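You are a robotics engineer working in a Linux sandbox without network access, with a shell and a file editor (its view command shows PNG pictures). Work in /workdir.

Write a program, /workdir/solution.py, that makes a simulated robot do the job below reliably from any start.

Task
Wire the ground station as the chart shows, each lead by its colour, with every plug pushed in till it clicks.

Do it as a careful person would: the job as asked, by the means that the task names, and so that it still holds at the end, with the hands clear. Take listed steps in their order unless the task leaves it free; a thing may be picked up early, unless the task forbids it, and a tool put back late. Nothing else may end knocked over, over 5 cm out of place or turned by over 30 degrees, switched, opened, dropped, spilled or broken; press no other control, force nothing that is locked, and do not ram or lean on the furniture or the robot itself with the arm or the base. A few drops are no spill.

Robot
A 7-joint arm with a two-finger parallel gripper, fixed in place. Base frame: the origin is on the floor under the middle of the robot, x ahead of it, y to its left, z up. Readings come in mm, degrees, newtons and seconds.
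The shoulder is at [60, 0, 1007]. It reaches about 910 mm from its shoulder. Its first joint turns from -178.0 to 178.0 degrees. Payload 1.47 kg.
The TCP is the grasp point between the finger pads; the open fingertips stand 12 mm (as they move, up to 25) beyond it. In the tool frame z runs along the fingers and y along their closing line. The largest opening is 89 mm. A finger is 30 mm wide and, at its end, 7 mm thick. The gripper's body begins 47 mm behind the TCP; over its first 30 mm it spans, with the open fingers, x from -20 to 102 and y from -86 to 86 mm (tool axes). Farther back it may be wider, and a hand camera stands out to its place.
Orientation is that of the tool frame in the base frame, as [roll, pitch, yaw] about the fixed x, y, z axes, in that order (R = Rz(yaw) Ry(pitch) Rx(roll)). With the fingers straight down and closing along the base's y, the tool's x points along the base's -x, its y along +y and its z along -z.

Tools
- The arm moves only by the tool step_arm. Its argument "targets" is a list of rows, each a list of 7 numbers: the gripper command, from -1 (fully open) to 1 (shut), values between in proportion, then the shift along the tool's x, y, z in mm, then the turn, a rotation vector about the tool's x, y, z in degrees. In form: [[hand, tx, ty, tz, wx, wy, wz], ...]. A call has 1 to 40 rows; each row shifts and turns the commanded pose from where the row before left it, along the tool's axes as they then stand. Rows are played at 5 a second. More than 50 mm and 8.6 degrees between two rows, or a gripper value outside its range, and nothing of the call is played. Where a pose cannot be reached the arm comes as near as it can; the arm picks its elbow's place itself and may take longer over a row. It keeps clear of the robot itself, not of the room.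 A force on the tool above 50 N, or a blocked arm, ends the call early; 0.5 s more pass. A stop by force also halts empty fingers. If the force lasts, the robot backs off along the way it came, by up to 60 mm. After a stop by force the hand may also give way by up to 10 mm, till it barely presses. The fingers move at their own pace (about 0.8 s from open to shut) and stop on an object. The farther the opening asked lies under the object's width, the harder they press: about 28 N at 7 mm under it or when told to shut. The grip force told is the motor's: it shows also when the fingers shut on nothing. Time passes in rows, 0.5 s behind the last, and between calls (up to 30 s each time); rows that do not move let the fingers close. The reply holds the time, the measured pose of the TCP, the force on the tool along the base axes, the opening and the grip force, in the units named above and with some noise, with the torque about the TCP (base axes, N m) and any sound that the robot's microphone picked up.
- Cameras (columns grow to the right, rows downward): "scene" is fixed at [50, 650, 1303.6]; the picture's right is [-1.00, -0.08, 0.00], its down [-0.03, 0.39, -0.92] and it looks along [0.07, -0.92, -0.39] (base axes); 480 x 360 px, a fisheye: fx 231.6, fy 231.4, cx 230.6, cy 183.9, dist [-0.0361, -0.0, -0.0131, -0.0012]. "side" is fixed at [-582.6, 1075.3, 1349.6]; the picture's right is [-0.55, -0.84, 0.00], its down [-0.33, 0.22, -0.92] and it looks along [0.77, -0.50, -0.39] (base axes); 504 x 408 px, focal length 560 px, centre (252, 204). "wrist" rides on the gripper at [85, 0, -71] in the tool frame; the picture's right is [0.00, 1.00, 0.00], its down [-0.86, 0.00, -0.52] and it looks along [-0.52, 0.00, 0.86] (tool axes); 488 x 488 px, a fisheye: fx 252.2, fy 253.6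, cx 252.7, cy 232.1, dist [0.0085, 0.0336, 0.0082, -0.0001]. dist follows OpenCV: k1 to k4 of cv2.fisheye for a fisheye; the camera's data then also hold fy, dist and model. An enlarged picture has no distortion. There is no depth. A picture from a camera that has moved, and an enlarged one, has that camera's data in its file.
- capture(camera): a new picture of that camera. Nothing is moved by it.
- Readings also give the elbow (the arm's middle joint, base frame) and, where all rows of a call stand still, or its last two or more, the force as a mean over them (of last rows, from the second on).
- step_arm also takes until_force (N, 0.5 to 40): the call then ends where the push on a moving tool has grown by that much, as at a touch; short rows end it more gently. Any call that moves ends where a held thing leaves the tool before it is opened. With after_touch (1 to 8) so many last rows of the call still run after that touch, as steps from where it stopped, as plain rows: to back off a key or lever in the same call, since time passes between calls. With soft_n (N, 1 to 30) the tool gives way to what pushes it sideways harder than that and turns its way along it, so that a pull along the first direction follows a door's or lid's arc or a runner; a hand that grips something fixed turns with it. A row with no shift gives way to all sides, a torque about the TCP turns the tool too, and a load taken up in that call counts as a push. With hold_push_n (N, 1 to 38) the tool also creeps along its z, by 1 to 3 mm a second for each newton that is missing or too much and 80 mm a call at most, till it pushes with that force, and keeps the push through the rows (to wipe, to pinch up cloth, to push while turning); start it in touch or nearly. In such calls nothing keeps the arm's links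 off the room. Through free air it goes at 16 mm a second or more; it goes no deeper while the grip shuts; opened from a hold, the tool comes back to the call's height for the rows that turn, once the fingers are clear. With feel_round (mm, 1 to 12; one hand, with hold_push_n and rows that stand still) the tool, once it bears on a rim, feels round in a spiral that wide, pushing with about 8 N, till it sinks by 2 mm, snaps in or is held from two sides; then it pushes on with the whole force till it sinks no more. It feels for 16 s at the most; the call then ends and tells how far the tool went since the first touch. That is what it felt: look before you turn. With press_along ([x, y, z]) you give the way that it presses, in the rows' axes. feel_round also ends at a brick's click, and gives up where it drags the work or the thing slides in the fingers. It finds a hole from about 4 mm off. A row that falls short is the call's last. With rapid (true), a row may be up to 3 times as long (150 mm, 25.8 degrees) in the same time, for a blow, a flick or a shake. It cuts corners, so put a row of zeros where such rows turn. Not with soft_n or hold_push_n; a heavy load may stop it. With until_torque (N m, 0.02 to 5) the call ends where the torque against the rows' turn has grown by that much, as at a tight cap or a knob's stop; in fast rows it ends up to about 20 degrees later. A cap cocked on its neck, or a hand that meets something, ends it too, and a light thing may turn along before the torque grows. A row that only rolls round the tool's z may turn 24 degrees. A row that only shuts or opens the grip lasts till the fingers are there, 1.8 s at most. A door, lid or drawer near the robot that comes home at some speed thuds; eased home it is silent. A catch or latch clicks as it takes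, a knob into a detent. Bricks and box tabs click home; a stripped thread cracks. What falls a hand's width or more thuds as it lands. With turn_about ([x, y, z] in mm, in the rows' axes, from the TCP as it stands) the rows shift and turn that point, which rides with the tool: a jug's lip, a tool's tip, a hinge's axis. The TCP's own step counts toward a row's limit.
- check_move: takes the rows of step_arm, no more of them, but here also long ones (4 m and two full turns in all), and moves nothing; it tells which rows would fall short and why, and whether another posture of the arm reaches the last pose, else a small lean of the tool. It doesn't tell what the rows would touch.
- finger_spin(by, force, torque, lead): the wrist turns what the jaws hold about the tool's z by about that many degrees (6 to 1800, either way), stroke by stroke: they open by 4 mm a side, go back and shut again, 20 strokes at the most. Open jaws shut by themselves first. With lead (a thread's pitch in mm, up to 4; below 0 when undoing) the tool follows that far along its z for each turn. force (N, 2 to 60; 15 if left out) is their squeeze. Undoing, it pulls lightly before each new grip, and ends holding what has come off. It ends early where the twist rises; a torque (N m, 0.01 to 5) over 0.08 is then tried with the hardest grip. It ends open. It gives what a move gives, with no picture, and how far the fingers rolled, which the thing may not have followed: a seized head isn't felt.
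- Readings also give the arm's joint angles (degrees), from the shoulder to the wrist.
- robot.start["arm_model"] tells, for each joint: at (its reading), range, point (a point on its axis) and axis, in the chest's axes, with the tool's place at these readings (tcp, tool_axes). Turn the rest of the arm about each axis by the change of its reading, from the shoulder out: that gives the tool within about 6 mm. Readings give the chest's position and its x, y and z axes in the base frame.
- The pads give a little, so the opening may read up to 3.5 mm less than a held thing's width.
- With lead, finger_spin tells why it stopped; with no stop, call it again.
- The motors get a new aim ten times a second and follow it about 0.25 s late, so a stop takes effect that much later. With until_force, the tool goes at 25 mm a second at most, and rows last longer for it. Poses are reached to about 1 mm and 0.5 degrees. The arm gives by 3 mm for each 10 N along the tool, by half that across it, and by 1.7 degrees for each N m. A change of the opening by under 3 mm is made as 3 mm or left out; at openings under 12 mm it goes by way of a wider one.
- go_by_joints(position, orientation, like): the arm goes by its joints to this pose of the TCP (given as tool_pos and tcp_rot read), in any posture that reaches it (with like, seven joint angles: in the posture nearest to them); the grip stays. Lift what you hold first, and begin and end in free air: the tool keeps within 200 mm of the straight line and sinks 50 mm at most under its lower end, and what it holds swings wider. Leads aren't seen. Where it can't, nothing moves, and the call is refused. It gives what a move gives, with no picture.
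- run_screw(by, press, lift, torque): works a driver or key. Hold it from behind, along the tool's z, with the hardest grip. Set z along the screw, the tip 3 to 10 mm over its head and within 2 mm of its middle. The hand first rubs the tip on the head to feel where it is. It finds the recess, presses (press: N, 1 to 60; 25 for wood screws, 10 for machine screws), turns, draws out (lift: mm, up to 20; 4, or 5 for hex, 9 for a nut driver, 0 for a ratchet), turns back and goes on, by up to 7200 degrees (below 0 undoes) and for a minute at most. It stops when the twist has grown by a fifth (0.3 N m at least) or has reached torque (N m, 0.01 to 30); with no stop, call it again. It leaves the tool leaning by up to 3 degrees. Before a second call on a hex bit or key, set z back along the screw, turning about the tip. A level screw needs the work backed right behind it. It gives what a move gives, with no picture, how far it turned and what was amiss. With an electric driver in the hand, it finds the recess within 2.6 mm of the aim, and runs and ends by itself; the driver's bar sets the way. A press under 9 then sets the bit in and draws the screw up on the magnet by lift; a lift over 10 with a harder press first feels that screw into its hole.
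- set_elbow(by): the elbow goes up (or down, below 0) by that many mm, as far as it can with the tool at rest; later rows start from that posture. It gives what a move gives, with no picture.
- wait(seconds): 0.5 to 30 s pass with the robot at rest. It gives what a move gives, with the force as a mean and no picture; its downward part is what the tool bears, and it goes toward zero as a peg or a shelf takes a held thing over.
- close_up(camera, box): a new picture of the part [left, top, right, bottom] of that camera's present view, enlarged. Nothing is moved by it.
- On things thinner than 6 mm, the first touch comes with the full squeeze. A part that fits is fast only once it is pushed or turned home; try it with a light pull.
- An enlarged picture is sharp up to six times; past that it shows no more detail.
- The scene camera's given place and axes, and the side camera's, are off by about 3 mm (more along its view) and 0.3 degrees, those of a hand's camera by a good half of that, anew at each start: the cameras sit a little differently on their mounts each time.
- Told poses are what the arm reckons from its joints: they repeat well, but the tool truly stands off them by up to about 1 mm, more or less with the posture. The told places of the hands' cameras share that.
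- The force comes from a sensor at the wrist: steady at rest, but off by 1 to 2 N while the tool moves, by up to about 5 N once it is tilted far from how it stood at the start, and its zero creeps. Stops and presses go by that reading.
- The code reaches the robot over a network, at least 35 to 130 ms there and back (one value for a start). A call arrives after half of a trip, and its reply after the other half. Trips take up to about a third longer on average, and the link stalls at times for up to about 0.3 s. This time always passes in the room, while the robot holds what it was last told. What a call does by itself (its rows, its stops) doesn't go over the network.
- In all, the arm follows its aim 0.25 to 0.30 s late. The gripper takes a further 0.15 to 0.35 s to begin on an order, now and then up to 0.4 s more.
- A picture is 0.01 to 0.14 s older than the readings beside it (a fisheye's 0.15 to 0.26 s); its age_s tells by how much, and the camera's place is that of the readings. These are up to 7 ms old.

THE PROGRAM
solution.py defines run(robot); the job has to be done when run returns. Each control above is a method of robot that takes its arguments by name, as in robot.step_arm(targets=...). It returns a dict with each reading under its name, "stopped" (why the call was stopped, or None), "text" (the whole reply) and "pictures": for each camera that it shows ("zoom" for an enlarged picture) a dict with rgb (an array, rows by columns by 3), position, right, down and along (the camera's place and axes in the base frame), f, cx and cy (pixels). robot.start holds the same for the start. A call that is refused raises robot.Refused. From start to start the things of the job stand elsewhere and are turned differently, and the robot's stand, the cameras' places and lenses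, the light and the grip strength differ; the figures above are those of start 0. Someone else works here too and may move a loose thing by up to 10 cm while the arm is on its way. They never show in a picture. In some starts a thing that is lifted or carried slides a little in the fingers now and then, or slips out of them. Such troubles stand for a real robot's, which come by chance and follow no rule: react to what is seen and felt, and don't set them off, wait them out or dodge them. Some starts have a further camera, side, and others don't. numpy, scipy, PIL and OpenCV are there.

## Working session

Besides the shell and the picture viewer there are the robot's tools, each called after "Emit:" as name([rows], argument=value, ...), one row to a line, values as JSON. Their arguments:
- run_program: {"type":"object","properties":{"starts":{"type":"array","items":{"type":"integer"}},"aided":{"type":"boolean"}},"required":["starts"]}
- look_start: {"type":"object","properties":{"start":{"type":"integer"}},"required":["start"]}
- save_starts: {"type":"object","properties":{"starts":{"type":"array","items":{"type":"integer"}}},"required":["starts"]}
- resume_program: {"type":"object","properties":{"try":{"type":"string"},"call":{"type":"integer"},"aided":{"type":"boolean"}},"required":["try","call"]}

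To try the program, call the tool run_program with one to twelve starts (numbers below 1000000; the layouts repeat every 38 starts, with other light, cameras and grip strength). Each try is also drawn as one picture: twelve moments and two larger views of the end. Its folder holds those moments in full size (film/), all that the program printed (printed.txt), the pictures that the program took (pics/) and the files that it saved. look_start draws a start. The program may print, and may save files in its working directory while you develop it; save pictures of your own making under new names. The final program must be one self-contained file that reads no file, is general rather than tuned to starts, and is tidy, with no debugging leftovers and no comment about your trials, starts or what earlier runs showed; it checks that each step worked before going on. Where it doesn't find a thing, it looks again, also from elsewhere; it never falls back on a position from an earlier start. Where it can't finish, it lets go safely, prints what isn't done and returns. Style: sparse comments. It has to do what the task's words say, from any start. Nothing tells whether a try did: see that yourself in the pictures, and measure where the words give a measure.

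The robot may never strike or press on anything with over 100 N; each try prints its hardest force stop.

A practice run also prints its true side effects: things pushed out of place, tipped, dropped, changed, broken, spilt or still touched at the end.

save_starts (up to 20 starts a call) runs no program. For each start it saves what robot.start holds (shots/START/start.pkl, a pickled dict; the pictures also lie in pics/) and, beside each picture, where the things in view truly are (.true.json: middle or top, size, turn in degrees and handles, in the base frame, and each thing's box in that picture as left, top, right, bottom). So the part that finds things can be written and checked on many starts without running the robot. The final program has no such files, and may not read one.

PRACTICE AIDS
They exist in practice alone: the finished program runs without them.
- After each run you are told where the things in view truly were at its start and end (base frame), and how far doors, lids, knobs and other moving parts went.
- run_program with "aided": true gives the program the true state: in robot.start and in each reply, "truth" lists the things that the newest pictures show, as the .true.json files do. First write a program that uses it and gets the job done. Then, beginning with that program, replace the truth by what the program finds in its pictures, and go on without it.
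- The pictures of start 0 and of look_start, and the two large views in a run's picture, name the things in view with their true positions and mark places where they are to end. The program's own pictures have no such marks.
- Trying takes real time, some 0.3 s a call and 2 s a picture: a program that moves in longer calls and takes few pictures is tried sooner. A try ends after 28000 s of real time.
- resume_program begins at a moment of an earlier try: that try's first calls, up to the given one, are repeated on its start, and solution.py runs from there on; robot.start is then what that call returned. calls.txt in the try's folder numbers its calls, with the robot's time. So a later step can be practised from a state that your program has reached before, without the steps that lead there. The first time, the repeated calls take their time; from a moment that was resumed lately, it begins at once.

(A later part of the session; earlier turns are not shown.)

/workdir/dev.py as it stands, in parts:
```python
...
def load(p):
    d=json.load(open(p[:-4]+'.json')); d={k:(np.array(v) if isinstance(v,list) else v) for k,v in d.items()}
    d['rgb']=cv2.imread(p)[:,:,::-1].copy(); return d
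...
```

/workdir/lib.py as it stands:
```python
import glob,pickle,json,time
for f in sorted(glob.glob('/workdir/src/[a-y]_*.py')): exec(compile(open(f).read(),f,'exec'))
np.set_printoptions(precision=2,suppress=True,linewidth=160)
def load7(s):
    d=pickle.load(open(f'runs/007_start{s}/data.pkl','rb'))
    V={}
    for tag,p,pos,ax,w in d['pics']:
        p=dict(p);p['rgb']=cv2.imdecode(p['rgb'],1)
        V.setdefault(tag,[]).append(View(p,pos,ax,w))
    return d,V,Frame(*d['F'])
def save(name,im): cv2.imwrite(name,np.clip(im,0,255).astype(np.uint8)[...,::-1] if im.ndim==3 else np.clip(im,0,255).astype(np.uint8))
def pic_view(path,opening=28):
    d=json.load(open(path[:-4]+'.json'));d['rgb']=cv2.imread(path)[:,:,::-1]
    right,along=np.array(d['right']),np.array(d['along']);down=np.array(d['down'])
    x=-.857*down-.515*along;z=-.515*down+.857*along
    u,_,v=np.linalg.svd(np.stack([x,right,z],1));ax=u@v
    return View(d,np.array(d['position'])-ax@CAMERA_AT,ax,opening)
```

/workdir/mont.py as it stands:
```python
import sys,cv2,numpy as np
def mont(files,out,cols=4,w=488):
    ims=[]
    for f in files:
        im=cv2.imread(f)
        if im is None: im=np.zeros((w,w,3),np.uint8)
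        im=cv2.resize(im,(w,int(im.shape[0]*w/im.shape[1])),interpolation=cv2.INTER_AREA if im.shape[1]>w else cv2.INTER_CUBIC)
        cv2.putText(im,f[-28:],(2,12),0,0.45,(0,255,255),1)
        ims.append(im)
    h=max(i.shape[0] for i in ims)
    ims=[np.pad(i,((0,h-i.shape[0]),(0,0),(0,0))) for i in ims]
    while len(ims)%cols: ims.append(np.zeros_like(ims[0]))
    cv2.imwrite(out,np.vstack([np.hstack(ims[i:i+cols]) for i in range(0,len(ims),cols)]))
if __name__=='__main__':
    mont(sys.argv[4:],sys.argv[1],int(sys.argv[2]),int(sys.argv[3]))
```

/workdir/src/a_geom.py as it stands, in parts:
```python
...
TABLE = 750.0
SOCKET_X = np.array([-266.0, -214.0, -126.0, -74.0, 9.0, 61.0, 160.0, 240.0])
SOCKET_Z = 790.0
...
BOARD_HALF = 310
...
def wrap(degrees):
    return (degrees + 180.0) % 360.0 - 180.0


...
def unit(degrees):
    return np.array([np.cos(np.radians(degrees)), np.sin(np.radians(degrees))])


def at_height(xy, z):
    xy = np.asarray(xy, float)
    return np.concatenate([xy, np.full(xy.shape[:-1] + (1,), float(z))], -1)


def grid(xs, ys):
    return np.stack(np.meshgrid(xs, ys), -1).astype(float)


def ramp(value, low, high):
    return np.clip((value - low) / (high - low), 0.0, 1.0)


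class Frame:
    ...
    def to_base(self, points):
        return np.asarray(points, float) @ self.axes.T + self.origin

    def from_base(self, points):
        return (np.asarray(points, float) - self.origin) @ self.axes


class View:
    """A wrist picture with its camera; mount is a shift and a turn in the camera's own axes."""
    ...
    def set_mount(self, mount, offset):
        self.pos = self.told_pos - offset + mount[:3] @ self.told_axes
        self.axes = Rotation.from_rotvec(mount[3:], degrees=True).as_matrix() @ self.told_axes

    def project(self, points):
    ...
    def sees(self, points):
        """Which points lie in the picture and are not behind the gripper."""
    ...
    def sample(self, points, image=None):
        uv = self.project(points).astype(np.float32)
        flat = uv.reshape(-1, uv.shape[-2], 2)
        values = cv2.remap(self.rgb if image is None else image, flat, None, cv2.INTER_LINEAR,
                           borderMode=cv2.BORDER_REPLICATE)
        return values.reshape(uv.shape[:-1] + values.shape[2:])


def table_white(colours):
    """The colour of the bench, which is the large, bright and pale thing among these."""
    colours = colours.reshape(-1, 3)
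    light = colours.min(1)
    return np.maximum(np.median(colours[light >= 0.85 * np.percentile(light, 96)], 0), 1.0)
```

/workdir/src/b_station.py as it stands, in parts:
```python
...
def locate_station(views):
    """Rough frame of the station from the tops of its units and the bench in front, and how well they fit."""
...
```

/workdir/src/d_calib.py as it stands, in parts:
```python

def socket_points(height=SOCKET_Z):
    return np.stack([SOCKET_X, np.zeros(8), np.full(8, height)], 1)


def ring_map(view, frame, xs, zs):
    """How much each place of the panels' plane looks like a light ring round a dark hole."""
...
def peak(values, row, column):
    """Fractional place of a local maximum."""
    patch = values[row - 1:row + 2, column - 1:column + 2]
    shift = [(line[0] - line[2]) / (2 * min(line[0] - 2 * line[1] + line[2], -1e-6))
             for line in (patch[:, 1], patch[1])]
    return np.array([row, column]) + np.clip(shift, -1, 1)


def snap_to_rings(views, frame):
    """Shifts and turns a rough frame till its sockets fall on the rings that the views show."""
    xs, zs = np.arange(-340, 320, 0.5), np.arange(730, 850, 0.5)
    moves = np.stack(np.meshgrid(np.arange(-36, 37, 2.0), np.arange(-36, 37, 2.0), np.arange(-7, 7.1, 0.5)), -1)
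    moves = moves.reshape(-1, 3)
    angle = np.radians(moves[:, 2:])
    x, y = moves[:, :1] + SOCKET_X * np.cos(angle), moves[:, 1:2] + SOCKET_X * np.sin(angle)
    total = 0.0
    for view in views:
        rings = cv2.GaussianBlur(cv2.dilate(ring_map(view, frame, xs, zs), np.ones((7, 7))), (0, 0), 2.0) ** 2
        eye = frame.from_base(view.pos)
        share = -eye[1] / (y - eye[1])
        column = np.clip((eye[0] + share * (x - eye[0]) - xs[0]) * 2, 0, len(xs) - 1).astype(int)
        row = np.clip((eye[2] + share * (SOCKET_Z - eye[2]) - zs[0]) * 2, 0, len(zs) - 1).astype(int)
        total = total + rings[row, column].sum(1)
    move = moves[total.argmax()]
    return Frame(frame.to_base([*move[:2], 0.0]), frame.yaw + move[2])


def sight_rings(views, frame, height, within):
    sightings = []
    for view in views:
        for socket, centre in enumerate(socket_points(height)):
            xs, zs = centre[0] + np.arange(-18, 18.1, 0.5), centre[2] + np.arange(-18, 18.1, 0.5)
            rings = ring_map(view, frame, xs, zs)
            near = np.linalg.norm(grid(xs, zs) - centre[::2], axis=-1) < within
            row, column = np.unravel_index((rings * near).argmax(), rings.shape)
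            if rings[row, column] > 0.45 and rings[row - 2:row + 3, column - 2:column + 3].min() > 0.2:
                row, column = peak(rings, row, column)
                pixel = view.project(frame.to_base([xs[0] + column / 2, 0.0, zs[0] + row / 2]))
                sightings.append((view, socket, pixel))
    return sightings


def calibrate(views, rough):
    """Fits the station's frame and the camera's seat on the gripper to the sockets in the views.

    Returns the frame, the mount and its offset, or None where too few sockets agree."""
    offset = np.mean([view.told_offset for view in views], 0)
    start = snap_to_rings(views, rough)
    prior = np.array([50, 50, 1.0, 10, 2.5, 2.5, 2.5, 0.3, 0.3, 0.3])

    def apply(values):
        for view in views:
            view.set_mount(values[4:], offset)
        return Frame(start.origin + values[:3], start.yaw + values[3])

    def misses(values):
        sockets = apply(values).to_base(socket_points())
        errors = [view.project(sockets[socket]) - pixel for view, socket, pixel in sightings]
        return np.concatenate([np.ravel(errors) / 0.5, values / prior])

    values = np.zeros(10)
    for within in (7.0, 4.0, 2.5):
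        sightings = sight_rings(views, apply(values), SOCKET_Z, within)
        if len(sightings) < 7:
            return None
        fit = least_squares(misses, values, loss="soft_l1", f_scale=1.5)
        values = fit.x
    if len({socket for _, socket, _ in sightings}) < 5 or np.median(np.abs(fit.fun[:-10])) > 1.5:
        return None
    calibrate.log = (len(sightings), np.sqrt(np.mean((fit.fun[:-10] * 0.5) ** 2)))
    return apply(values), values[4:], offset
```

View /tmp/a.png

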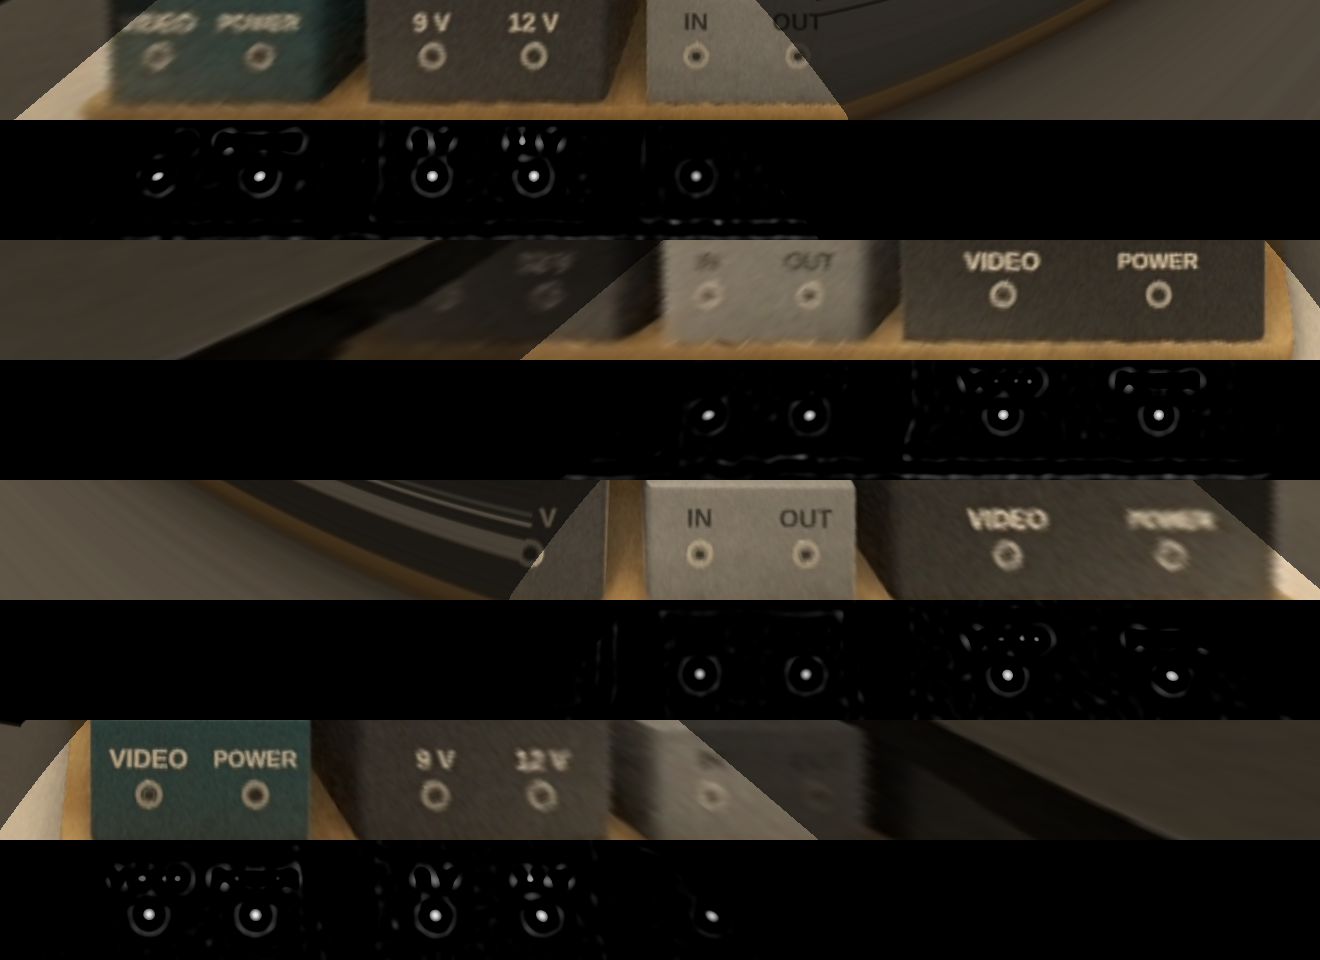

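```bash
cd /workdir; python3 - <<'EOF'
s=open('src/d_calib.py').read()
a=s.index('def sight_rings');b=s.index('def calibrate')
s=s[:a]+'''def sight_rings(views, frame, within):
    """Pixels of the sockets in each view, which may be off by that many mm as a whole."""
    span = np.arange(-within - 13, within + 13.1, 0.5)
    offsets = grid(span, span)
    sightings = []
    for view in views:
        maps = [ring_map(view, frame, x + span, SOCKET_Z + span) for x in SOCKET_X]
        votes = cv2.GaussianBlur(sum(cv2.dilate(rings, np.ones((5, 5))) ** 2 for rings in maps), (0, 0), 2.0)
        shift = offsets.reshape(-1, 2)[(votes * (np.linalg.norm(offsets, axis=-1) < within)).argmax()]
        near = np.linalg.norm(offsets - shift, axis=-1) < 3.5
        for socket, rings in enumerate(maps):
            row, column = np.unravel_index((rings * near).argmax(), rings.shape)
            if rings[row, column] > 0.5 and rings[row - 2:row + 3, column - 2:column + 3].min() > 0.2:
                up, along = span[0] + peak(rings, row, column) / 2
                pixel = view.project(frame.to_base([SOCKET_X[socket] + along, 0.0, SOCKET_Z + up]))
                sightings.append((view, socket, pixel))
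    return sightings


'''+s[b:]
s=s.replace("for within in (7.0, 4.0, 2.5):","for within in (13.0, 5.0, 2.0):").replace("apply(values), SOCKET_Z, within","apply(values), within")
s=s.replace("def socket_points(height=SOCKET_Z):","def socket_points():").replace("np.full(8, height)","np.full(8, SOCKET_Z)")
s=s.replace("cv2.dilate(ring_map(view, frame, xs, zs), np.ones((7, 7))), (0, 0), 2.0) ** 2","cv2.dilate(ring_map(view, frame, xs, zs) ** 3, np.ones((17, 11))), (0, 0), 4.0)")
open('src/d_calib.py','w').write(s)
EOF
cat > t5.py <<'EOF'
from lib import *
import os
for r in sorted(glob.glob('runs/00[89]_*')+glob.glob('runs/012_*')):
    fs=sorted(glob.glob(r+'/pics/*_wrist.png'))
    G,sc=locate_station([pic_view(fs[0],89)]);t=time.time()
    o=calibrate([pic_view(f) for f in fs[1:5]],G)
    print(r,None if o is None else (o[0].origin,round(o[0].yaw,2),o[1],np.array(calibrate.log)),round(time.time()-t,1))
EOF
python3 t5.py
cat > t6.py <<'EOF'
from lib import *
S={}
for s in range(38):
    d=pickle.load(open(f'shots/{s}/start.pkl','rb'))
    v=View(d['pictures']['wrist'],np.array(d['tool_pos']),Rotation.from_euler('xyz',d['tcp_rot'],degrees=True).as_matrix(),89)
    F,sc=locate_station([v])
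    P=F.to_base(at_height(grid(np.arange(-450,450,6),np.arange(-20,-110,-6)),753));c=v.sample(P);w=table_white(c[v.sees(P)])
    S.setdefault('white',[]).append(w)
    for t in json.load(open(f'shots/{s}/pics/000_wrist.true.json'))['things']:
        if t['name'].endswith('plug'):
            P=np.array(t['centre'])[None]+np.array([[0,0,0.],[0,0,1]])
            if v.sees(P).all() and np.linalg.norm(P[0]-v.pos)<500: S.setdefault(t['name'],[]).append(v.sample(P)[0]/w)
for k,a in S.items():
    a=np.array(a);print(k,len(a));print(np.percentile(a,[0,5,50,95,100],axis=0).T)
    if k!='white':
        h=cv2.cvtColor(np.float32(a[None]),cv2.COLOR_RGB2HSV)[0];print('hs',np.percentile(np.c_[wrap(h[:,0]-60)+60,h[:,1]],[0,5,50,95,100],axis=0).T)
EOF
python3 t6.py
```

```text
runs/008_start0 (array([478.27, 374.86,  -0.1 ]), -44.66, array([0.14, 1.49, 0.07, 0.06, 0.05, 0.13]), array([18.  ,  0.24])) 1.5
runs/008_start29 (array([ 460.81, -117.36,    0.  ]), -86.61, array([ 0.56,  0.32,  0.21,  0.03, -0.22,  0.04]), array([17. ,  0.1])) 1.4
runs/008_start37 (array([517.79, -92.98,  -0.28]), -84.45, array([-1.06, -0.37, -2.75,  0.14, -0.11,  0.21]), array([16.  ,  0.09])) 1.1
runs/009_start27 (array([418.36, 242.77,  -0.03]), -50.0, array([-1.61, -0.03, -0.07, -0.05, -0.25, -0.03]), array([17.  ,  0.23])) 1.1
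runs/009_start29 (array([ 460.72, -117.37,    0.02]), -86.61, array([ 0.53,  0.4 ,  0.22,  0.02, -0.25,  0.  ]), array([17.  ,  0.13])) 1.1
runs/009_start37 (array([517.82, -92.94,  -0.27]), -84.42, array([-1.3 , -0.45, -2.8 ,  0.15, -0.16,  0.19]), array([17.  ,  0.13])) 1.1
runs/009_start75 (array([518.7 , -92.09,  -0.34]), -84.38, array([ 2.11,  0.37, -2.67,  0.1 , -0.26, -0.08]), array([18.  ,  0.09])) 1.5
runs/012_start16 (array([429.52, 314.44,  -0.05]), -41.02, array([ 0.94,  0.8 ,  0.04,  0.04, -0.13,  0.02]), array([17.  ,  0.21])) 1.1
runs/012_start27 (array([418.34, 242.78,  -0.02]), -49.99, array([-1.59,  0.09, -0.04, -0.05, -0.25, -0.04]), array([18.  ,  0.21])) 1.1
runs/012_start37 (array([517.67, -93.24,  -0.26]), -84.48, array([-1.09, -0.42, -2.57,  0.16, -0.15,  0.14]), array([16.  ,  0.16])) 1.0
white 38
[[174.41 187.24 223.44 243.04 251.5 ]
 [171.66 173.71 208.19 236.27 240.02]
 [149.23 155.65 183.38 215.08 228.14]]
red plug 31
[[0.89 0.91 0.96 1.03 1.04]
 [0.32 0.33 0.39 0.44 0.45]
 [0.28 0.29 0.36 0.41 0.43]]
hs [[1.35 1.56 2.56 3.83 4.3 ]
 [0.58 0.59 0.63 0.69 0.7 ]]
yellow plug 33
[[1.01 1.02 1.07 1.15 1.16]
 [0.88 0.9  0.94 1.01 1.05]
 [0.23 0.23 0.32 0.4  0.48]]
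hs [[46.85 47.34 49.21 53.43 56.19]
 [ 0.55  0.63  0.7   0.78  0.79]]
blue plug 28
[[0.23 0.3  0.35 0.39 0.41]
 [0.39 0.5  0.54 0.58 0.62]
 [0.77 0.91 0.99 1.06 1.07]]
hs [[220.77 221.06 222.24 223.18 223.45]
 [  0.61   0.61   0.64   0.7    0.71]]
green plug 14
[[0.28 0.3  0.36 0.41 0.41]
 [0.73 0.73 0.78 0.81 0.82]
 [0.36 0.38 0.43 0.49 0.5 ]]
hs [[127.13 128.82 130.91 133.34 133.48]
 [  0.47   0.48   0.54   0.59   0.61]]
```

```bash
cd /workdir; ls runs/00[3-6]*/pics/*zoom.png; python3 mont.py /tmp/m.png 4 400 $(ls runs/00[3-6]*/pics/*zoom.png | head -8)
```

```text
runs/003_start0/pics/005_zoom.png
runs/003_start0/pics/009_zoom.png
runs/003_start0/pics/012_zoom.png
runs/003_start0/pics/015_zoom.png
runs/003_start0/pics/019_zoom.png
runs/003_start0/pics/024_zoom.png
runs/003_start0/pics/027_zoom.png
runs/003_start0/pics/031_zoom.png
runs/004_start0/pics/023_zoom.png
runs/004_start0/pics/026_zoom.png
runs/004_start0/pics/070_zoom.png
runs/004_start0/pics/073_zoom.png
```

View /tmp/m.png

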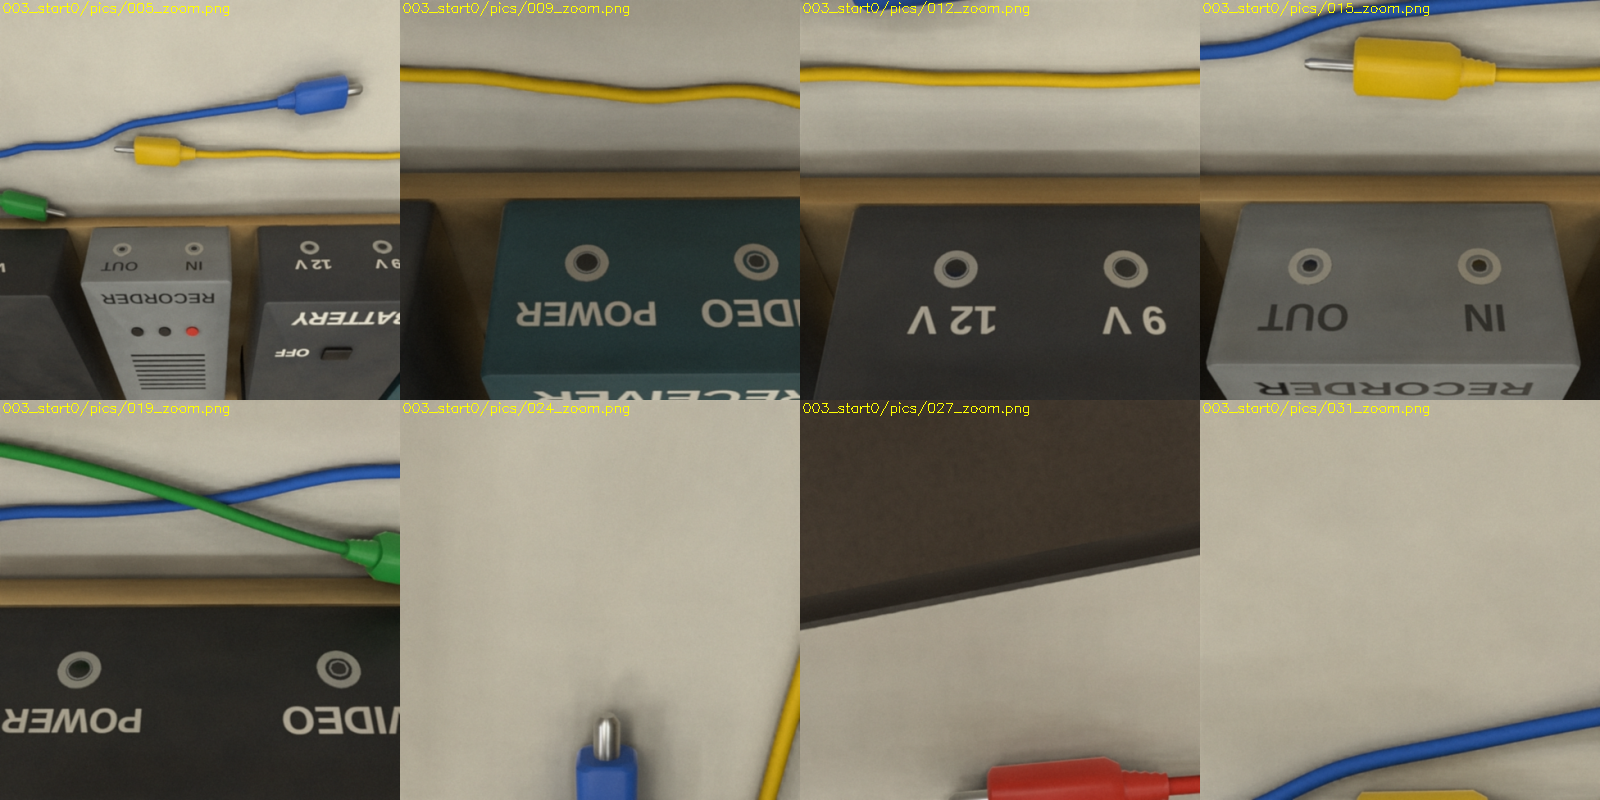

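```bash
cd /workdir; cat > src/e_leads.py <<'EOF'


COLOURS = {"red": (0.96, 0.39, 0.36), "yellow": (1.07, 0.94, 0.32),
           "green": (0.36, 0.78, 0.43), "blue": (0.35, 0.54, 0.99)}
PLUG_Z = TABLE + 6.5
PLUG_HALF = 15.0
MAP_X, MAP_Y = np.arange(-700.0, 701.0), np.arange(-330.0, 151.0)


def shares(colours):
    """For each lead, how much of its colour is in these values, which are relative to the bench's white."""
    chroma = colours - colours.mean(-1, keepdims=True)
    strength = np.linalg.norm(chroma, axis=-1) + 1e-6
    result = {}
    for name, colour in COLOURS.items():
        tint = np.float32(colour) - np.float32(colour).mean()
        along = chroma @ tint / np.linalg.norm(tint)
        result[name] = np.float32(along / np.linalg.norm(tint) * ramp(along / strength, 0.87, 0.95))
    return result


def behind_station(eye, points):
    """Which points of the station frame are hidden from the eye by the units or their board."""
    hidden = np.zeros(points.shape[:-1], bool)
    for half, top in ((BOARD_HALF + 3, TABLE + 16), (BOARD_HALF - 13, 845)):
        for z in np.linspace(TABLE, top, 5):
            at = points + (eye - points) * np.maximum((z - points[..., 2:]) / (eye[2] - points[..., 2:]), 0)
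            hidden |= (np.abs(at[..., 0]) < half) & (at[..., 1] > -1.5)
    return hidden


class Chart2D:
    """Level maps over part of the station frame, one millimetre to a cell."""

    def __init__(self, view, frame, white, xs=MAP_X, ys=MAP_Y, z=TABLE + 4):
        self.corner, self.eye = np.array([xs[0], ys[0]]), frame.from_base(view.pos)
        points = at_height(grid(xs, ys), z)
        colours = view.sample(frame.to_base(points)) / white
        self.seen = view.sees(frame.to_base(points)) & ~behind_station(self.eye, points)
        self.share = {name: value * self.seen for name, value in shares(colours).items()}
        self.bench = np.float32(colours.max(-1) > 0.52) * self.seen

    def read(self, layer, xy):
        xy = np.asarray(xy, float) - self.corner
        return ndimage.map_coordinates(layer, [xy[..., 1], xy[..., 0]], order=1)

    def others(self, colour):
        return np.max([value for name, value in self.share.items() if name != colour], 0)

    def plugs(self, colour):
        """Places that look like a plug of that colour: (score, middle, heading of the pin)."""
        own = np.minimum(self.share[colour] / 0.7, 1)
        covered = np.maximum(own, 0.6 * (self.others(colour) > 0.25))
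        smooth = cv2.GaussianBlur(own, (0, 0), 4.0)
        rows, columns = np.nonzero((smooth > 0.5) & (smooth >= cv2.dilate(smooth, np.ones((15, 15)))))
        body, boot = grid(np.arange(-12, 13, 3), [-4, 0, 4]), grid([-19, -23, -27, -32], [0])
        flanks, front = grid(np.arange(-12, 13, 4), [-10.5, 10.5]), grid([19, 22], [-4, 0, 4])
        neck = grid([-22, -27], [-7, 7])

        def best(middles, yaws):
            axes = np.stack([unit(yaws).T, unit(yaws + 90).T], 1)

            def mean(layer, part):
                return self.read(layer, middles[:, None, None] + part.reshape(-1, 2) @ axes).mean(-1)

            score = (0.75 * mean(covered, body) + 0.25 * mean(covered, boot) - 0.6 * mean(own, flanks)
                     - 0.3 * mean(own, front) - 0.3 * mean(own, neck))
            i, j = np.unravel_index(score.argmax(), score.shape)
            return score[i, j], middles[i], yaws[j]

        found = []
        for middle in self.corner + np.stack([columns, rows], 1)[np.argsort(-smooth[rows, columns])[:25]]:
            _, middle, yaw = best(middle + grid(*[np.arange(-10, 11, 2.5)] * 2).reshape(-1, 2), np.arange(0, 360, 10.0))
            near = middle + grid(*[np.arange(-2, 2.1, 1)] * 2).reshape(-1, 2)
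            found.append(best(near, yaw + np.arange(-8, 9, 2.0)))
        return [plug for plug in found if plug[0] > 0.45]
EOF
cat > t7.py <<'EOF'
from lib import *
ims=[]
for s in (11,18,19,20,28,29,36,7):
    d,V,F=load7(s)
    G,m,o=calibrate(V['side'],F)
    for v in V['top']: v.set_mount(m,o)
    P=G.to_base(at_height(grid(np.arange(-450,450,6),np.arange(-20,-110,-6)),753));v=V['top'][1]
    white=table_white(v.sample(P)[v.sees(P)])
    T={(t['name'],tuple(t['centre'])):t for TT in d['truth'][:4] for t in TT if t['name'].endswith('plug')}.values()
    t0=time.time();out=[]
    for v in V['top']:
        M=Chart2D(v,G,white)
        for c in COLOURS:
            for sc,xy,yaw in M.plugs(c):
                ts=[(np.linalg.norm(G.from_base(t['centre'])[:2]-xy),t) for t in T if t['name']==c+' plug']
                e,t=min(ts,key=lambda a:a[0]) if ts else (99,None)
                if abs(xy[0]-M.eye[0])<290: out.append(f"{c[0]}{xy.astype(int)}@{xy[0]-M.eye[0]:.0f} s{sc:.2f} "+(f"e{e:.0f}/{wrap(t['yaw']+90-G.yaw-yaw):.0f}" if e<20 else 'FALSE'))
    print(s,round(time.time()-t0,1),white,'|'.join(out))
    M=Chart2D(V['top'][1],G,white)
    if s in (18,28,36):
        for v in V['top'][::2]:
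            M=Chart2D(v,G,white);im=sum(np.clip(M.share[c],0,1)[...,None]*np.array(COLOURS[c]) for c in COLOURS)*200+M.bench[...,None]*40
            ims.append(im[::-1][50:400])
save('/tmp/a.png',np.vstack(ims))
EOF
python3 t7.py
```

```text
11 2.4 [223.62 190.04 163.12] r[-371  -70]@-45 s0.98 e3/2|r[-125 -108]@201 s0.98 e4/2|r[-320  -72]@6 s0.53 FALSE|r[-182  -93]@144 s0.54 FALSE|r[-276  -65]@49 s0.54 FALSE|r[-184  -92]@141 s0.54 FALSE|r[-283  -64]@43 s0.55 FALSE|r[-253  -66]@72 s0.56 FALSE|r[-197  -80]@129 s0.53 FALSE|y[-324  -27]@1 s0.99 e2/1|y[-184  -58]@142 s0.57 FALSE|y[-80 -80]@246 s0.55 FALSE|y[-247  -45]@78 s0.53 FALSE|y[-87 -79]@238 s0.55 FALSE|y[-116  -73]@210 s0.56 FALSE|y[-104  -76]@222 s0.56 FALSE|y[-96 -78]@230 s0.54 FALSE|y[-195  -57]@131 s0.58 FALSE|b[ -63 -134]@263 s0.90 e3/-2|r[-130 -107]@-135 s0.97 e1/2|r[-177  -93]@-183 s0.53 FALSE|y[ 108 -100]@103 s0.99 e2/-1|g[168 -65]@163 s0.98 e5/2|b[ -67 -134]@-73 s0.97 e1/-2|b[ -12 -130]@-18 s0.51 FALSE|r[548  12]@213 s0.52 FALSE|r[535 -60]@201 s0.45 FALSE|y[ 106 -101]@-229 s0.96 e2/-1|g[161 -66]@-173 s0.99 e2/-0|g[415 -50]@80 s0.99 e3/-0|b[400 -87]@66 s0.99 e4/2|b[352 -94]@18 s0.51 FALSE|b[331 -95]@-3 s0.52 FALSE
18 2.1 [248.98 222.88 191.06] r[-533  -48]@-202 s0.93 e7/-2|r[-298 -140]@33 s0.96 e1/-1|y[-377  -85]@-46 s0.96 e1/-180|y[ 33 -15]@33 s0.97 e2/179|y[-270 -113]@-271 s0.51 FALSE|y[-269 -112]@-269 s0.51 FALSE|y[-239 -107]@-240 s0.53 FALSE|g[134 -48]@134 s0.99 e3/0|b[ -44 -126]@-44 s0.97 e4/-1|g[375  -5]@45 s0.99 e2/0|g[127 -49]@-203 s0.98 e4/0|b[419 -63]@89 s0.98 e2/1
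19 2.1 [199.61 197.25 185.59] r[-490  -24]@-172 s0.95 e5/1|r[-236  -29]@82 s0.99 e5/-1|y[-308  -65]@10 s0.98 e4/-0|y[-258  -65]@60 s0.50 FALSE|r[-241  -29]@-255 s0.93 e0/1|y[128 -96]@115 s0.98 e2/-0|g[142 -53]@129 s1.00 e5/-1|b[-23 -79]@-36 s0.99 e1/1|r[587 -49]@244 s0.63 FALSE|r[596  24]@253 s0.62 FALSE|y[125 -96]@-218 s0.94 e1/-0|g[136 -53]@-207 s0.99 e2/1|g[386 -23]@43 s1.00 e2/1|b[449 -61]@106 s0.99 e6/3|b[379 -66]@36 s0.53 FALSE
20 1.6 [181.24 178.38 164.94] r[-500  -57]@-175 s0.97 e7/-2|r[-249  -65]@77 s0.99 e0/-0|r[-296  -66]@30 s0.52 FALSE|r[-349  -53]@-23 s0.52 FALSE|r[-412  -52]@-87 s0.51 FALSE|r[-374  -51]@-49 s0.53 FALSE|r[-395  -51]@-69 s0.53 FALSE|y[-454  -14]@-128 s0.96 e3/2|y[-399  -16]@-74 s0.50 FALSE|y[-65 -42]@261 s0.53 FALSE|b[-116  -80]@210 s0.95 e1/1|r[-252  -66]@-257 s0.93 e3/-0|y[-17 -49]@-22 s1.00 e3/2|g[119 -47]@114 s0.99 e3/1|b[-121  -81]@-126 s0.98 e4/-1|b[-68 -86]@-73 s0.50 FALSE|g[364 -28]@28 s0.99 e1/1|g[113 -49]@-223 s0.98 e4/-1|b[ 348 -108]@12 s0.98 e1/-1
28 1.8 [197.8  199.49 186.42] r[-352  -96]@-10 s0.94 e3/0|r[ -99 -121]@242 s0.93 e7/0|r[-296 -102]@45 s0.52 FALSE|r[-297 -102]@45 s0.52 FALSE|r[-257  -95]@85 s0.50 FALSE|r[-239  -96]@102 s0.51 FALSE|r[-196 -102]@146 s0.50 FALSE|b[-542   46]@-200 s0.56 FALSE|b[-600   39]@-258 s0.57 FALSE|b[-134  -38]@207 s0.90 e2/1|b[-537    4]@-196 s0.74 FALSE|b[-567   -1]@-226 s0.60 FALSE|r[-107 -121]@-95 s0.96 e1/0|y[-294  -32]@-282 s0.92 e7/-2|y[150 -94]@162 s0.99 e2/2|g[236 -46]@248 s0.95 e4/-1|b[-141  -39]@-129 s0.95 e5/-1|b[274 -92]@287 s0.46 FALSE|r[598 -27]@281 s0.64 FALSE|y[144 -93]@-173 s0.98 e4/0|g[230 -46]@-86 s1.00 e2/1|b[326 -96]@10 s0.92 e1/-1|b[252 -89]@-65 s0.48 FALSE|b[232 -86]@-84 s0.46 FALSE|b[184 -76]@-133 s0.47 FALSE|b[123 -61]@-193 s0.47 FALSE|b[131 -62]@-186 s0.48 FALSE
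29 1.7 [208.94 193.87 168.04] r[-401  -78]@-71 s0.93 e5/-3|r[-146  -91]@184 s0.95 e6/1|r[-346  -82]@-16 s0.51 FALSE|r[-203  -89]@127 s0.51 FALSE|r[-285  -74]@45 s0.53 FALSE|r[-218  -88]@112 s0.49 FALSE|r[-258  -75]@72 s0.51 FALSE|r[-281  -74]@49 s0.52 FALSE|y[-416  -17]@-86 s0.96 e1/1|y[-361  -26]@-31 s0.50 FALSE|y[-335  -29]@-5 s0.49 FALSE|b[ -77 -122]@253 s0.93 e3/-0|r[-153  -92]@-154 s0.93 e1/1|r[-205  -90]@-206 s0.52 FALSE|r[-268  -76]@-269 s0.54 FALSE|y[ 19 -58]@19 s1.00 e3/-1|y[-26 -50]@-27 s0.51 FALSE|g[138 -58]@137 s1.00 e3/1|b[ -83 -124]@-84 s0.99 e3/-2|r[554  24]@224 s0.55 FALSE|r[543 -49]@214 s0.50 FALSE|g[131 -60]@-199 s1.00 e4/-3|g[381 -76]@51 s1.00 e2/1|b[ 384 -157]@55 s0.96 e1/-0|b[ 186 -131]@-144 s0.52 FALSE|b[ 125 -130]@-205 s0.49 FALSE
36 1.8 [231.98 223.77 208.79] r[-365 -136]@-45 s0.92 e3/0|r[-113 -146]@208 s0.90 e6/2|b[-549   12]@-228 s0.53 FALSE|b[-542   11]@-222 s0.58 FALSE|b[-596    1]@-276 s0.60 FALSE|b[-78 -47]@243 s0.94 e4/1|b[-534  -30]@-214 s0.75 FALSE|b[-584  -40]@-263 s0.81 FALSE|r[-120 -146]@-131 s0.91 e2/0|r[-170 -145]@-180 s0.46 FALSE|y[ 19 -60]@9 s1.00 e3/0|g[145 -44]@135 s0.99 e5/-1|b[-84 -47]@-94 s1.00 e2/1|r[598  -7]@258 s0.60 FALSE|g[389 -56]@49 s0.99 e1/-1|g[138 -43]@-203 s0.99 e3/1|b[384 -21]@43 s0.98 e2/-1
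7 1.7 [198.07 195.46 180.63] r[-476  -30]@-152 s0.99 e5/-1|r[-236 -103]@89 s0.99 e3/-1|y[-390  -41]@-66 s1.00 e1/-1|y[-339  -48]@-15 s0.52 FALSE|b[-558   21]@-233 s0.78 FALSE|r[-241 -104]@-247 s0.92 e2/1|y[ 47 -75]@41 s1.00 e2/-1|y[-248  -61]@-254 s0.56 FALSE|y[-280  -48]@-286 s0.55 FALSE|g[186 -76]@180 s0.99 e4/-2|b[ 47 -34]@41 s0.94 e2/-3|r[567 -31]@231 s0.55 FALSE|g[180 -76]@-156 s1.00 e2/0|g[430 -56]@94 s1.00 e0/0|g[378 -57]@42 s0.54 FALSE|b[514   9]@178 s0.95 e6/-3|b[456   0]@120 s0.52 FALSE|b[425  -2]@89 s0.53 FALSE|b[100 -32]@-236 s0.49 FALSE|b[375  -4]@39 s0.51 FALSE|b[371  -4]@35 s0.50 FALSE|b[347   2]@11 s0.52 FALSE
```

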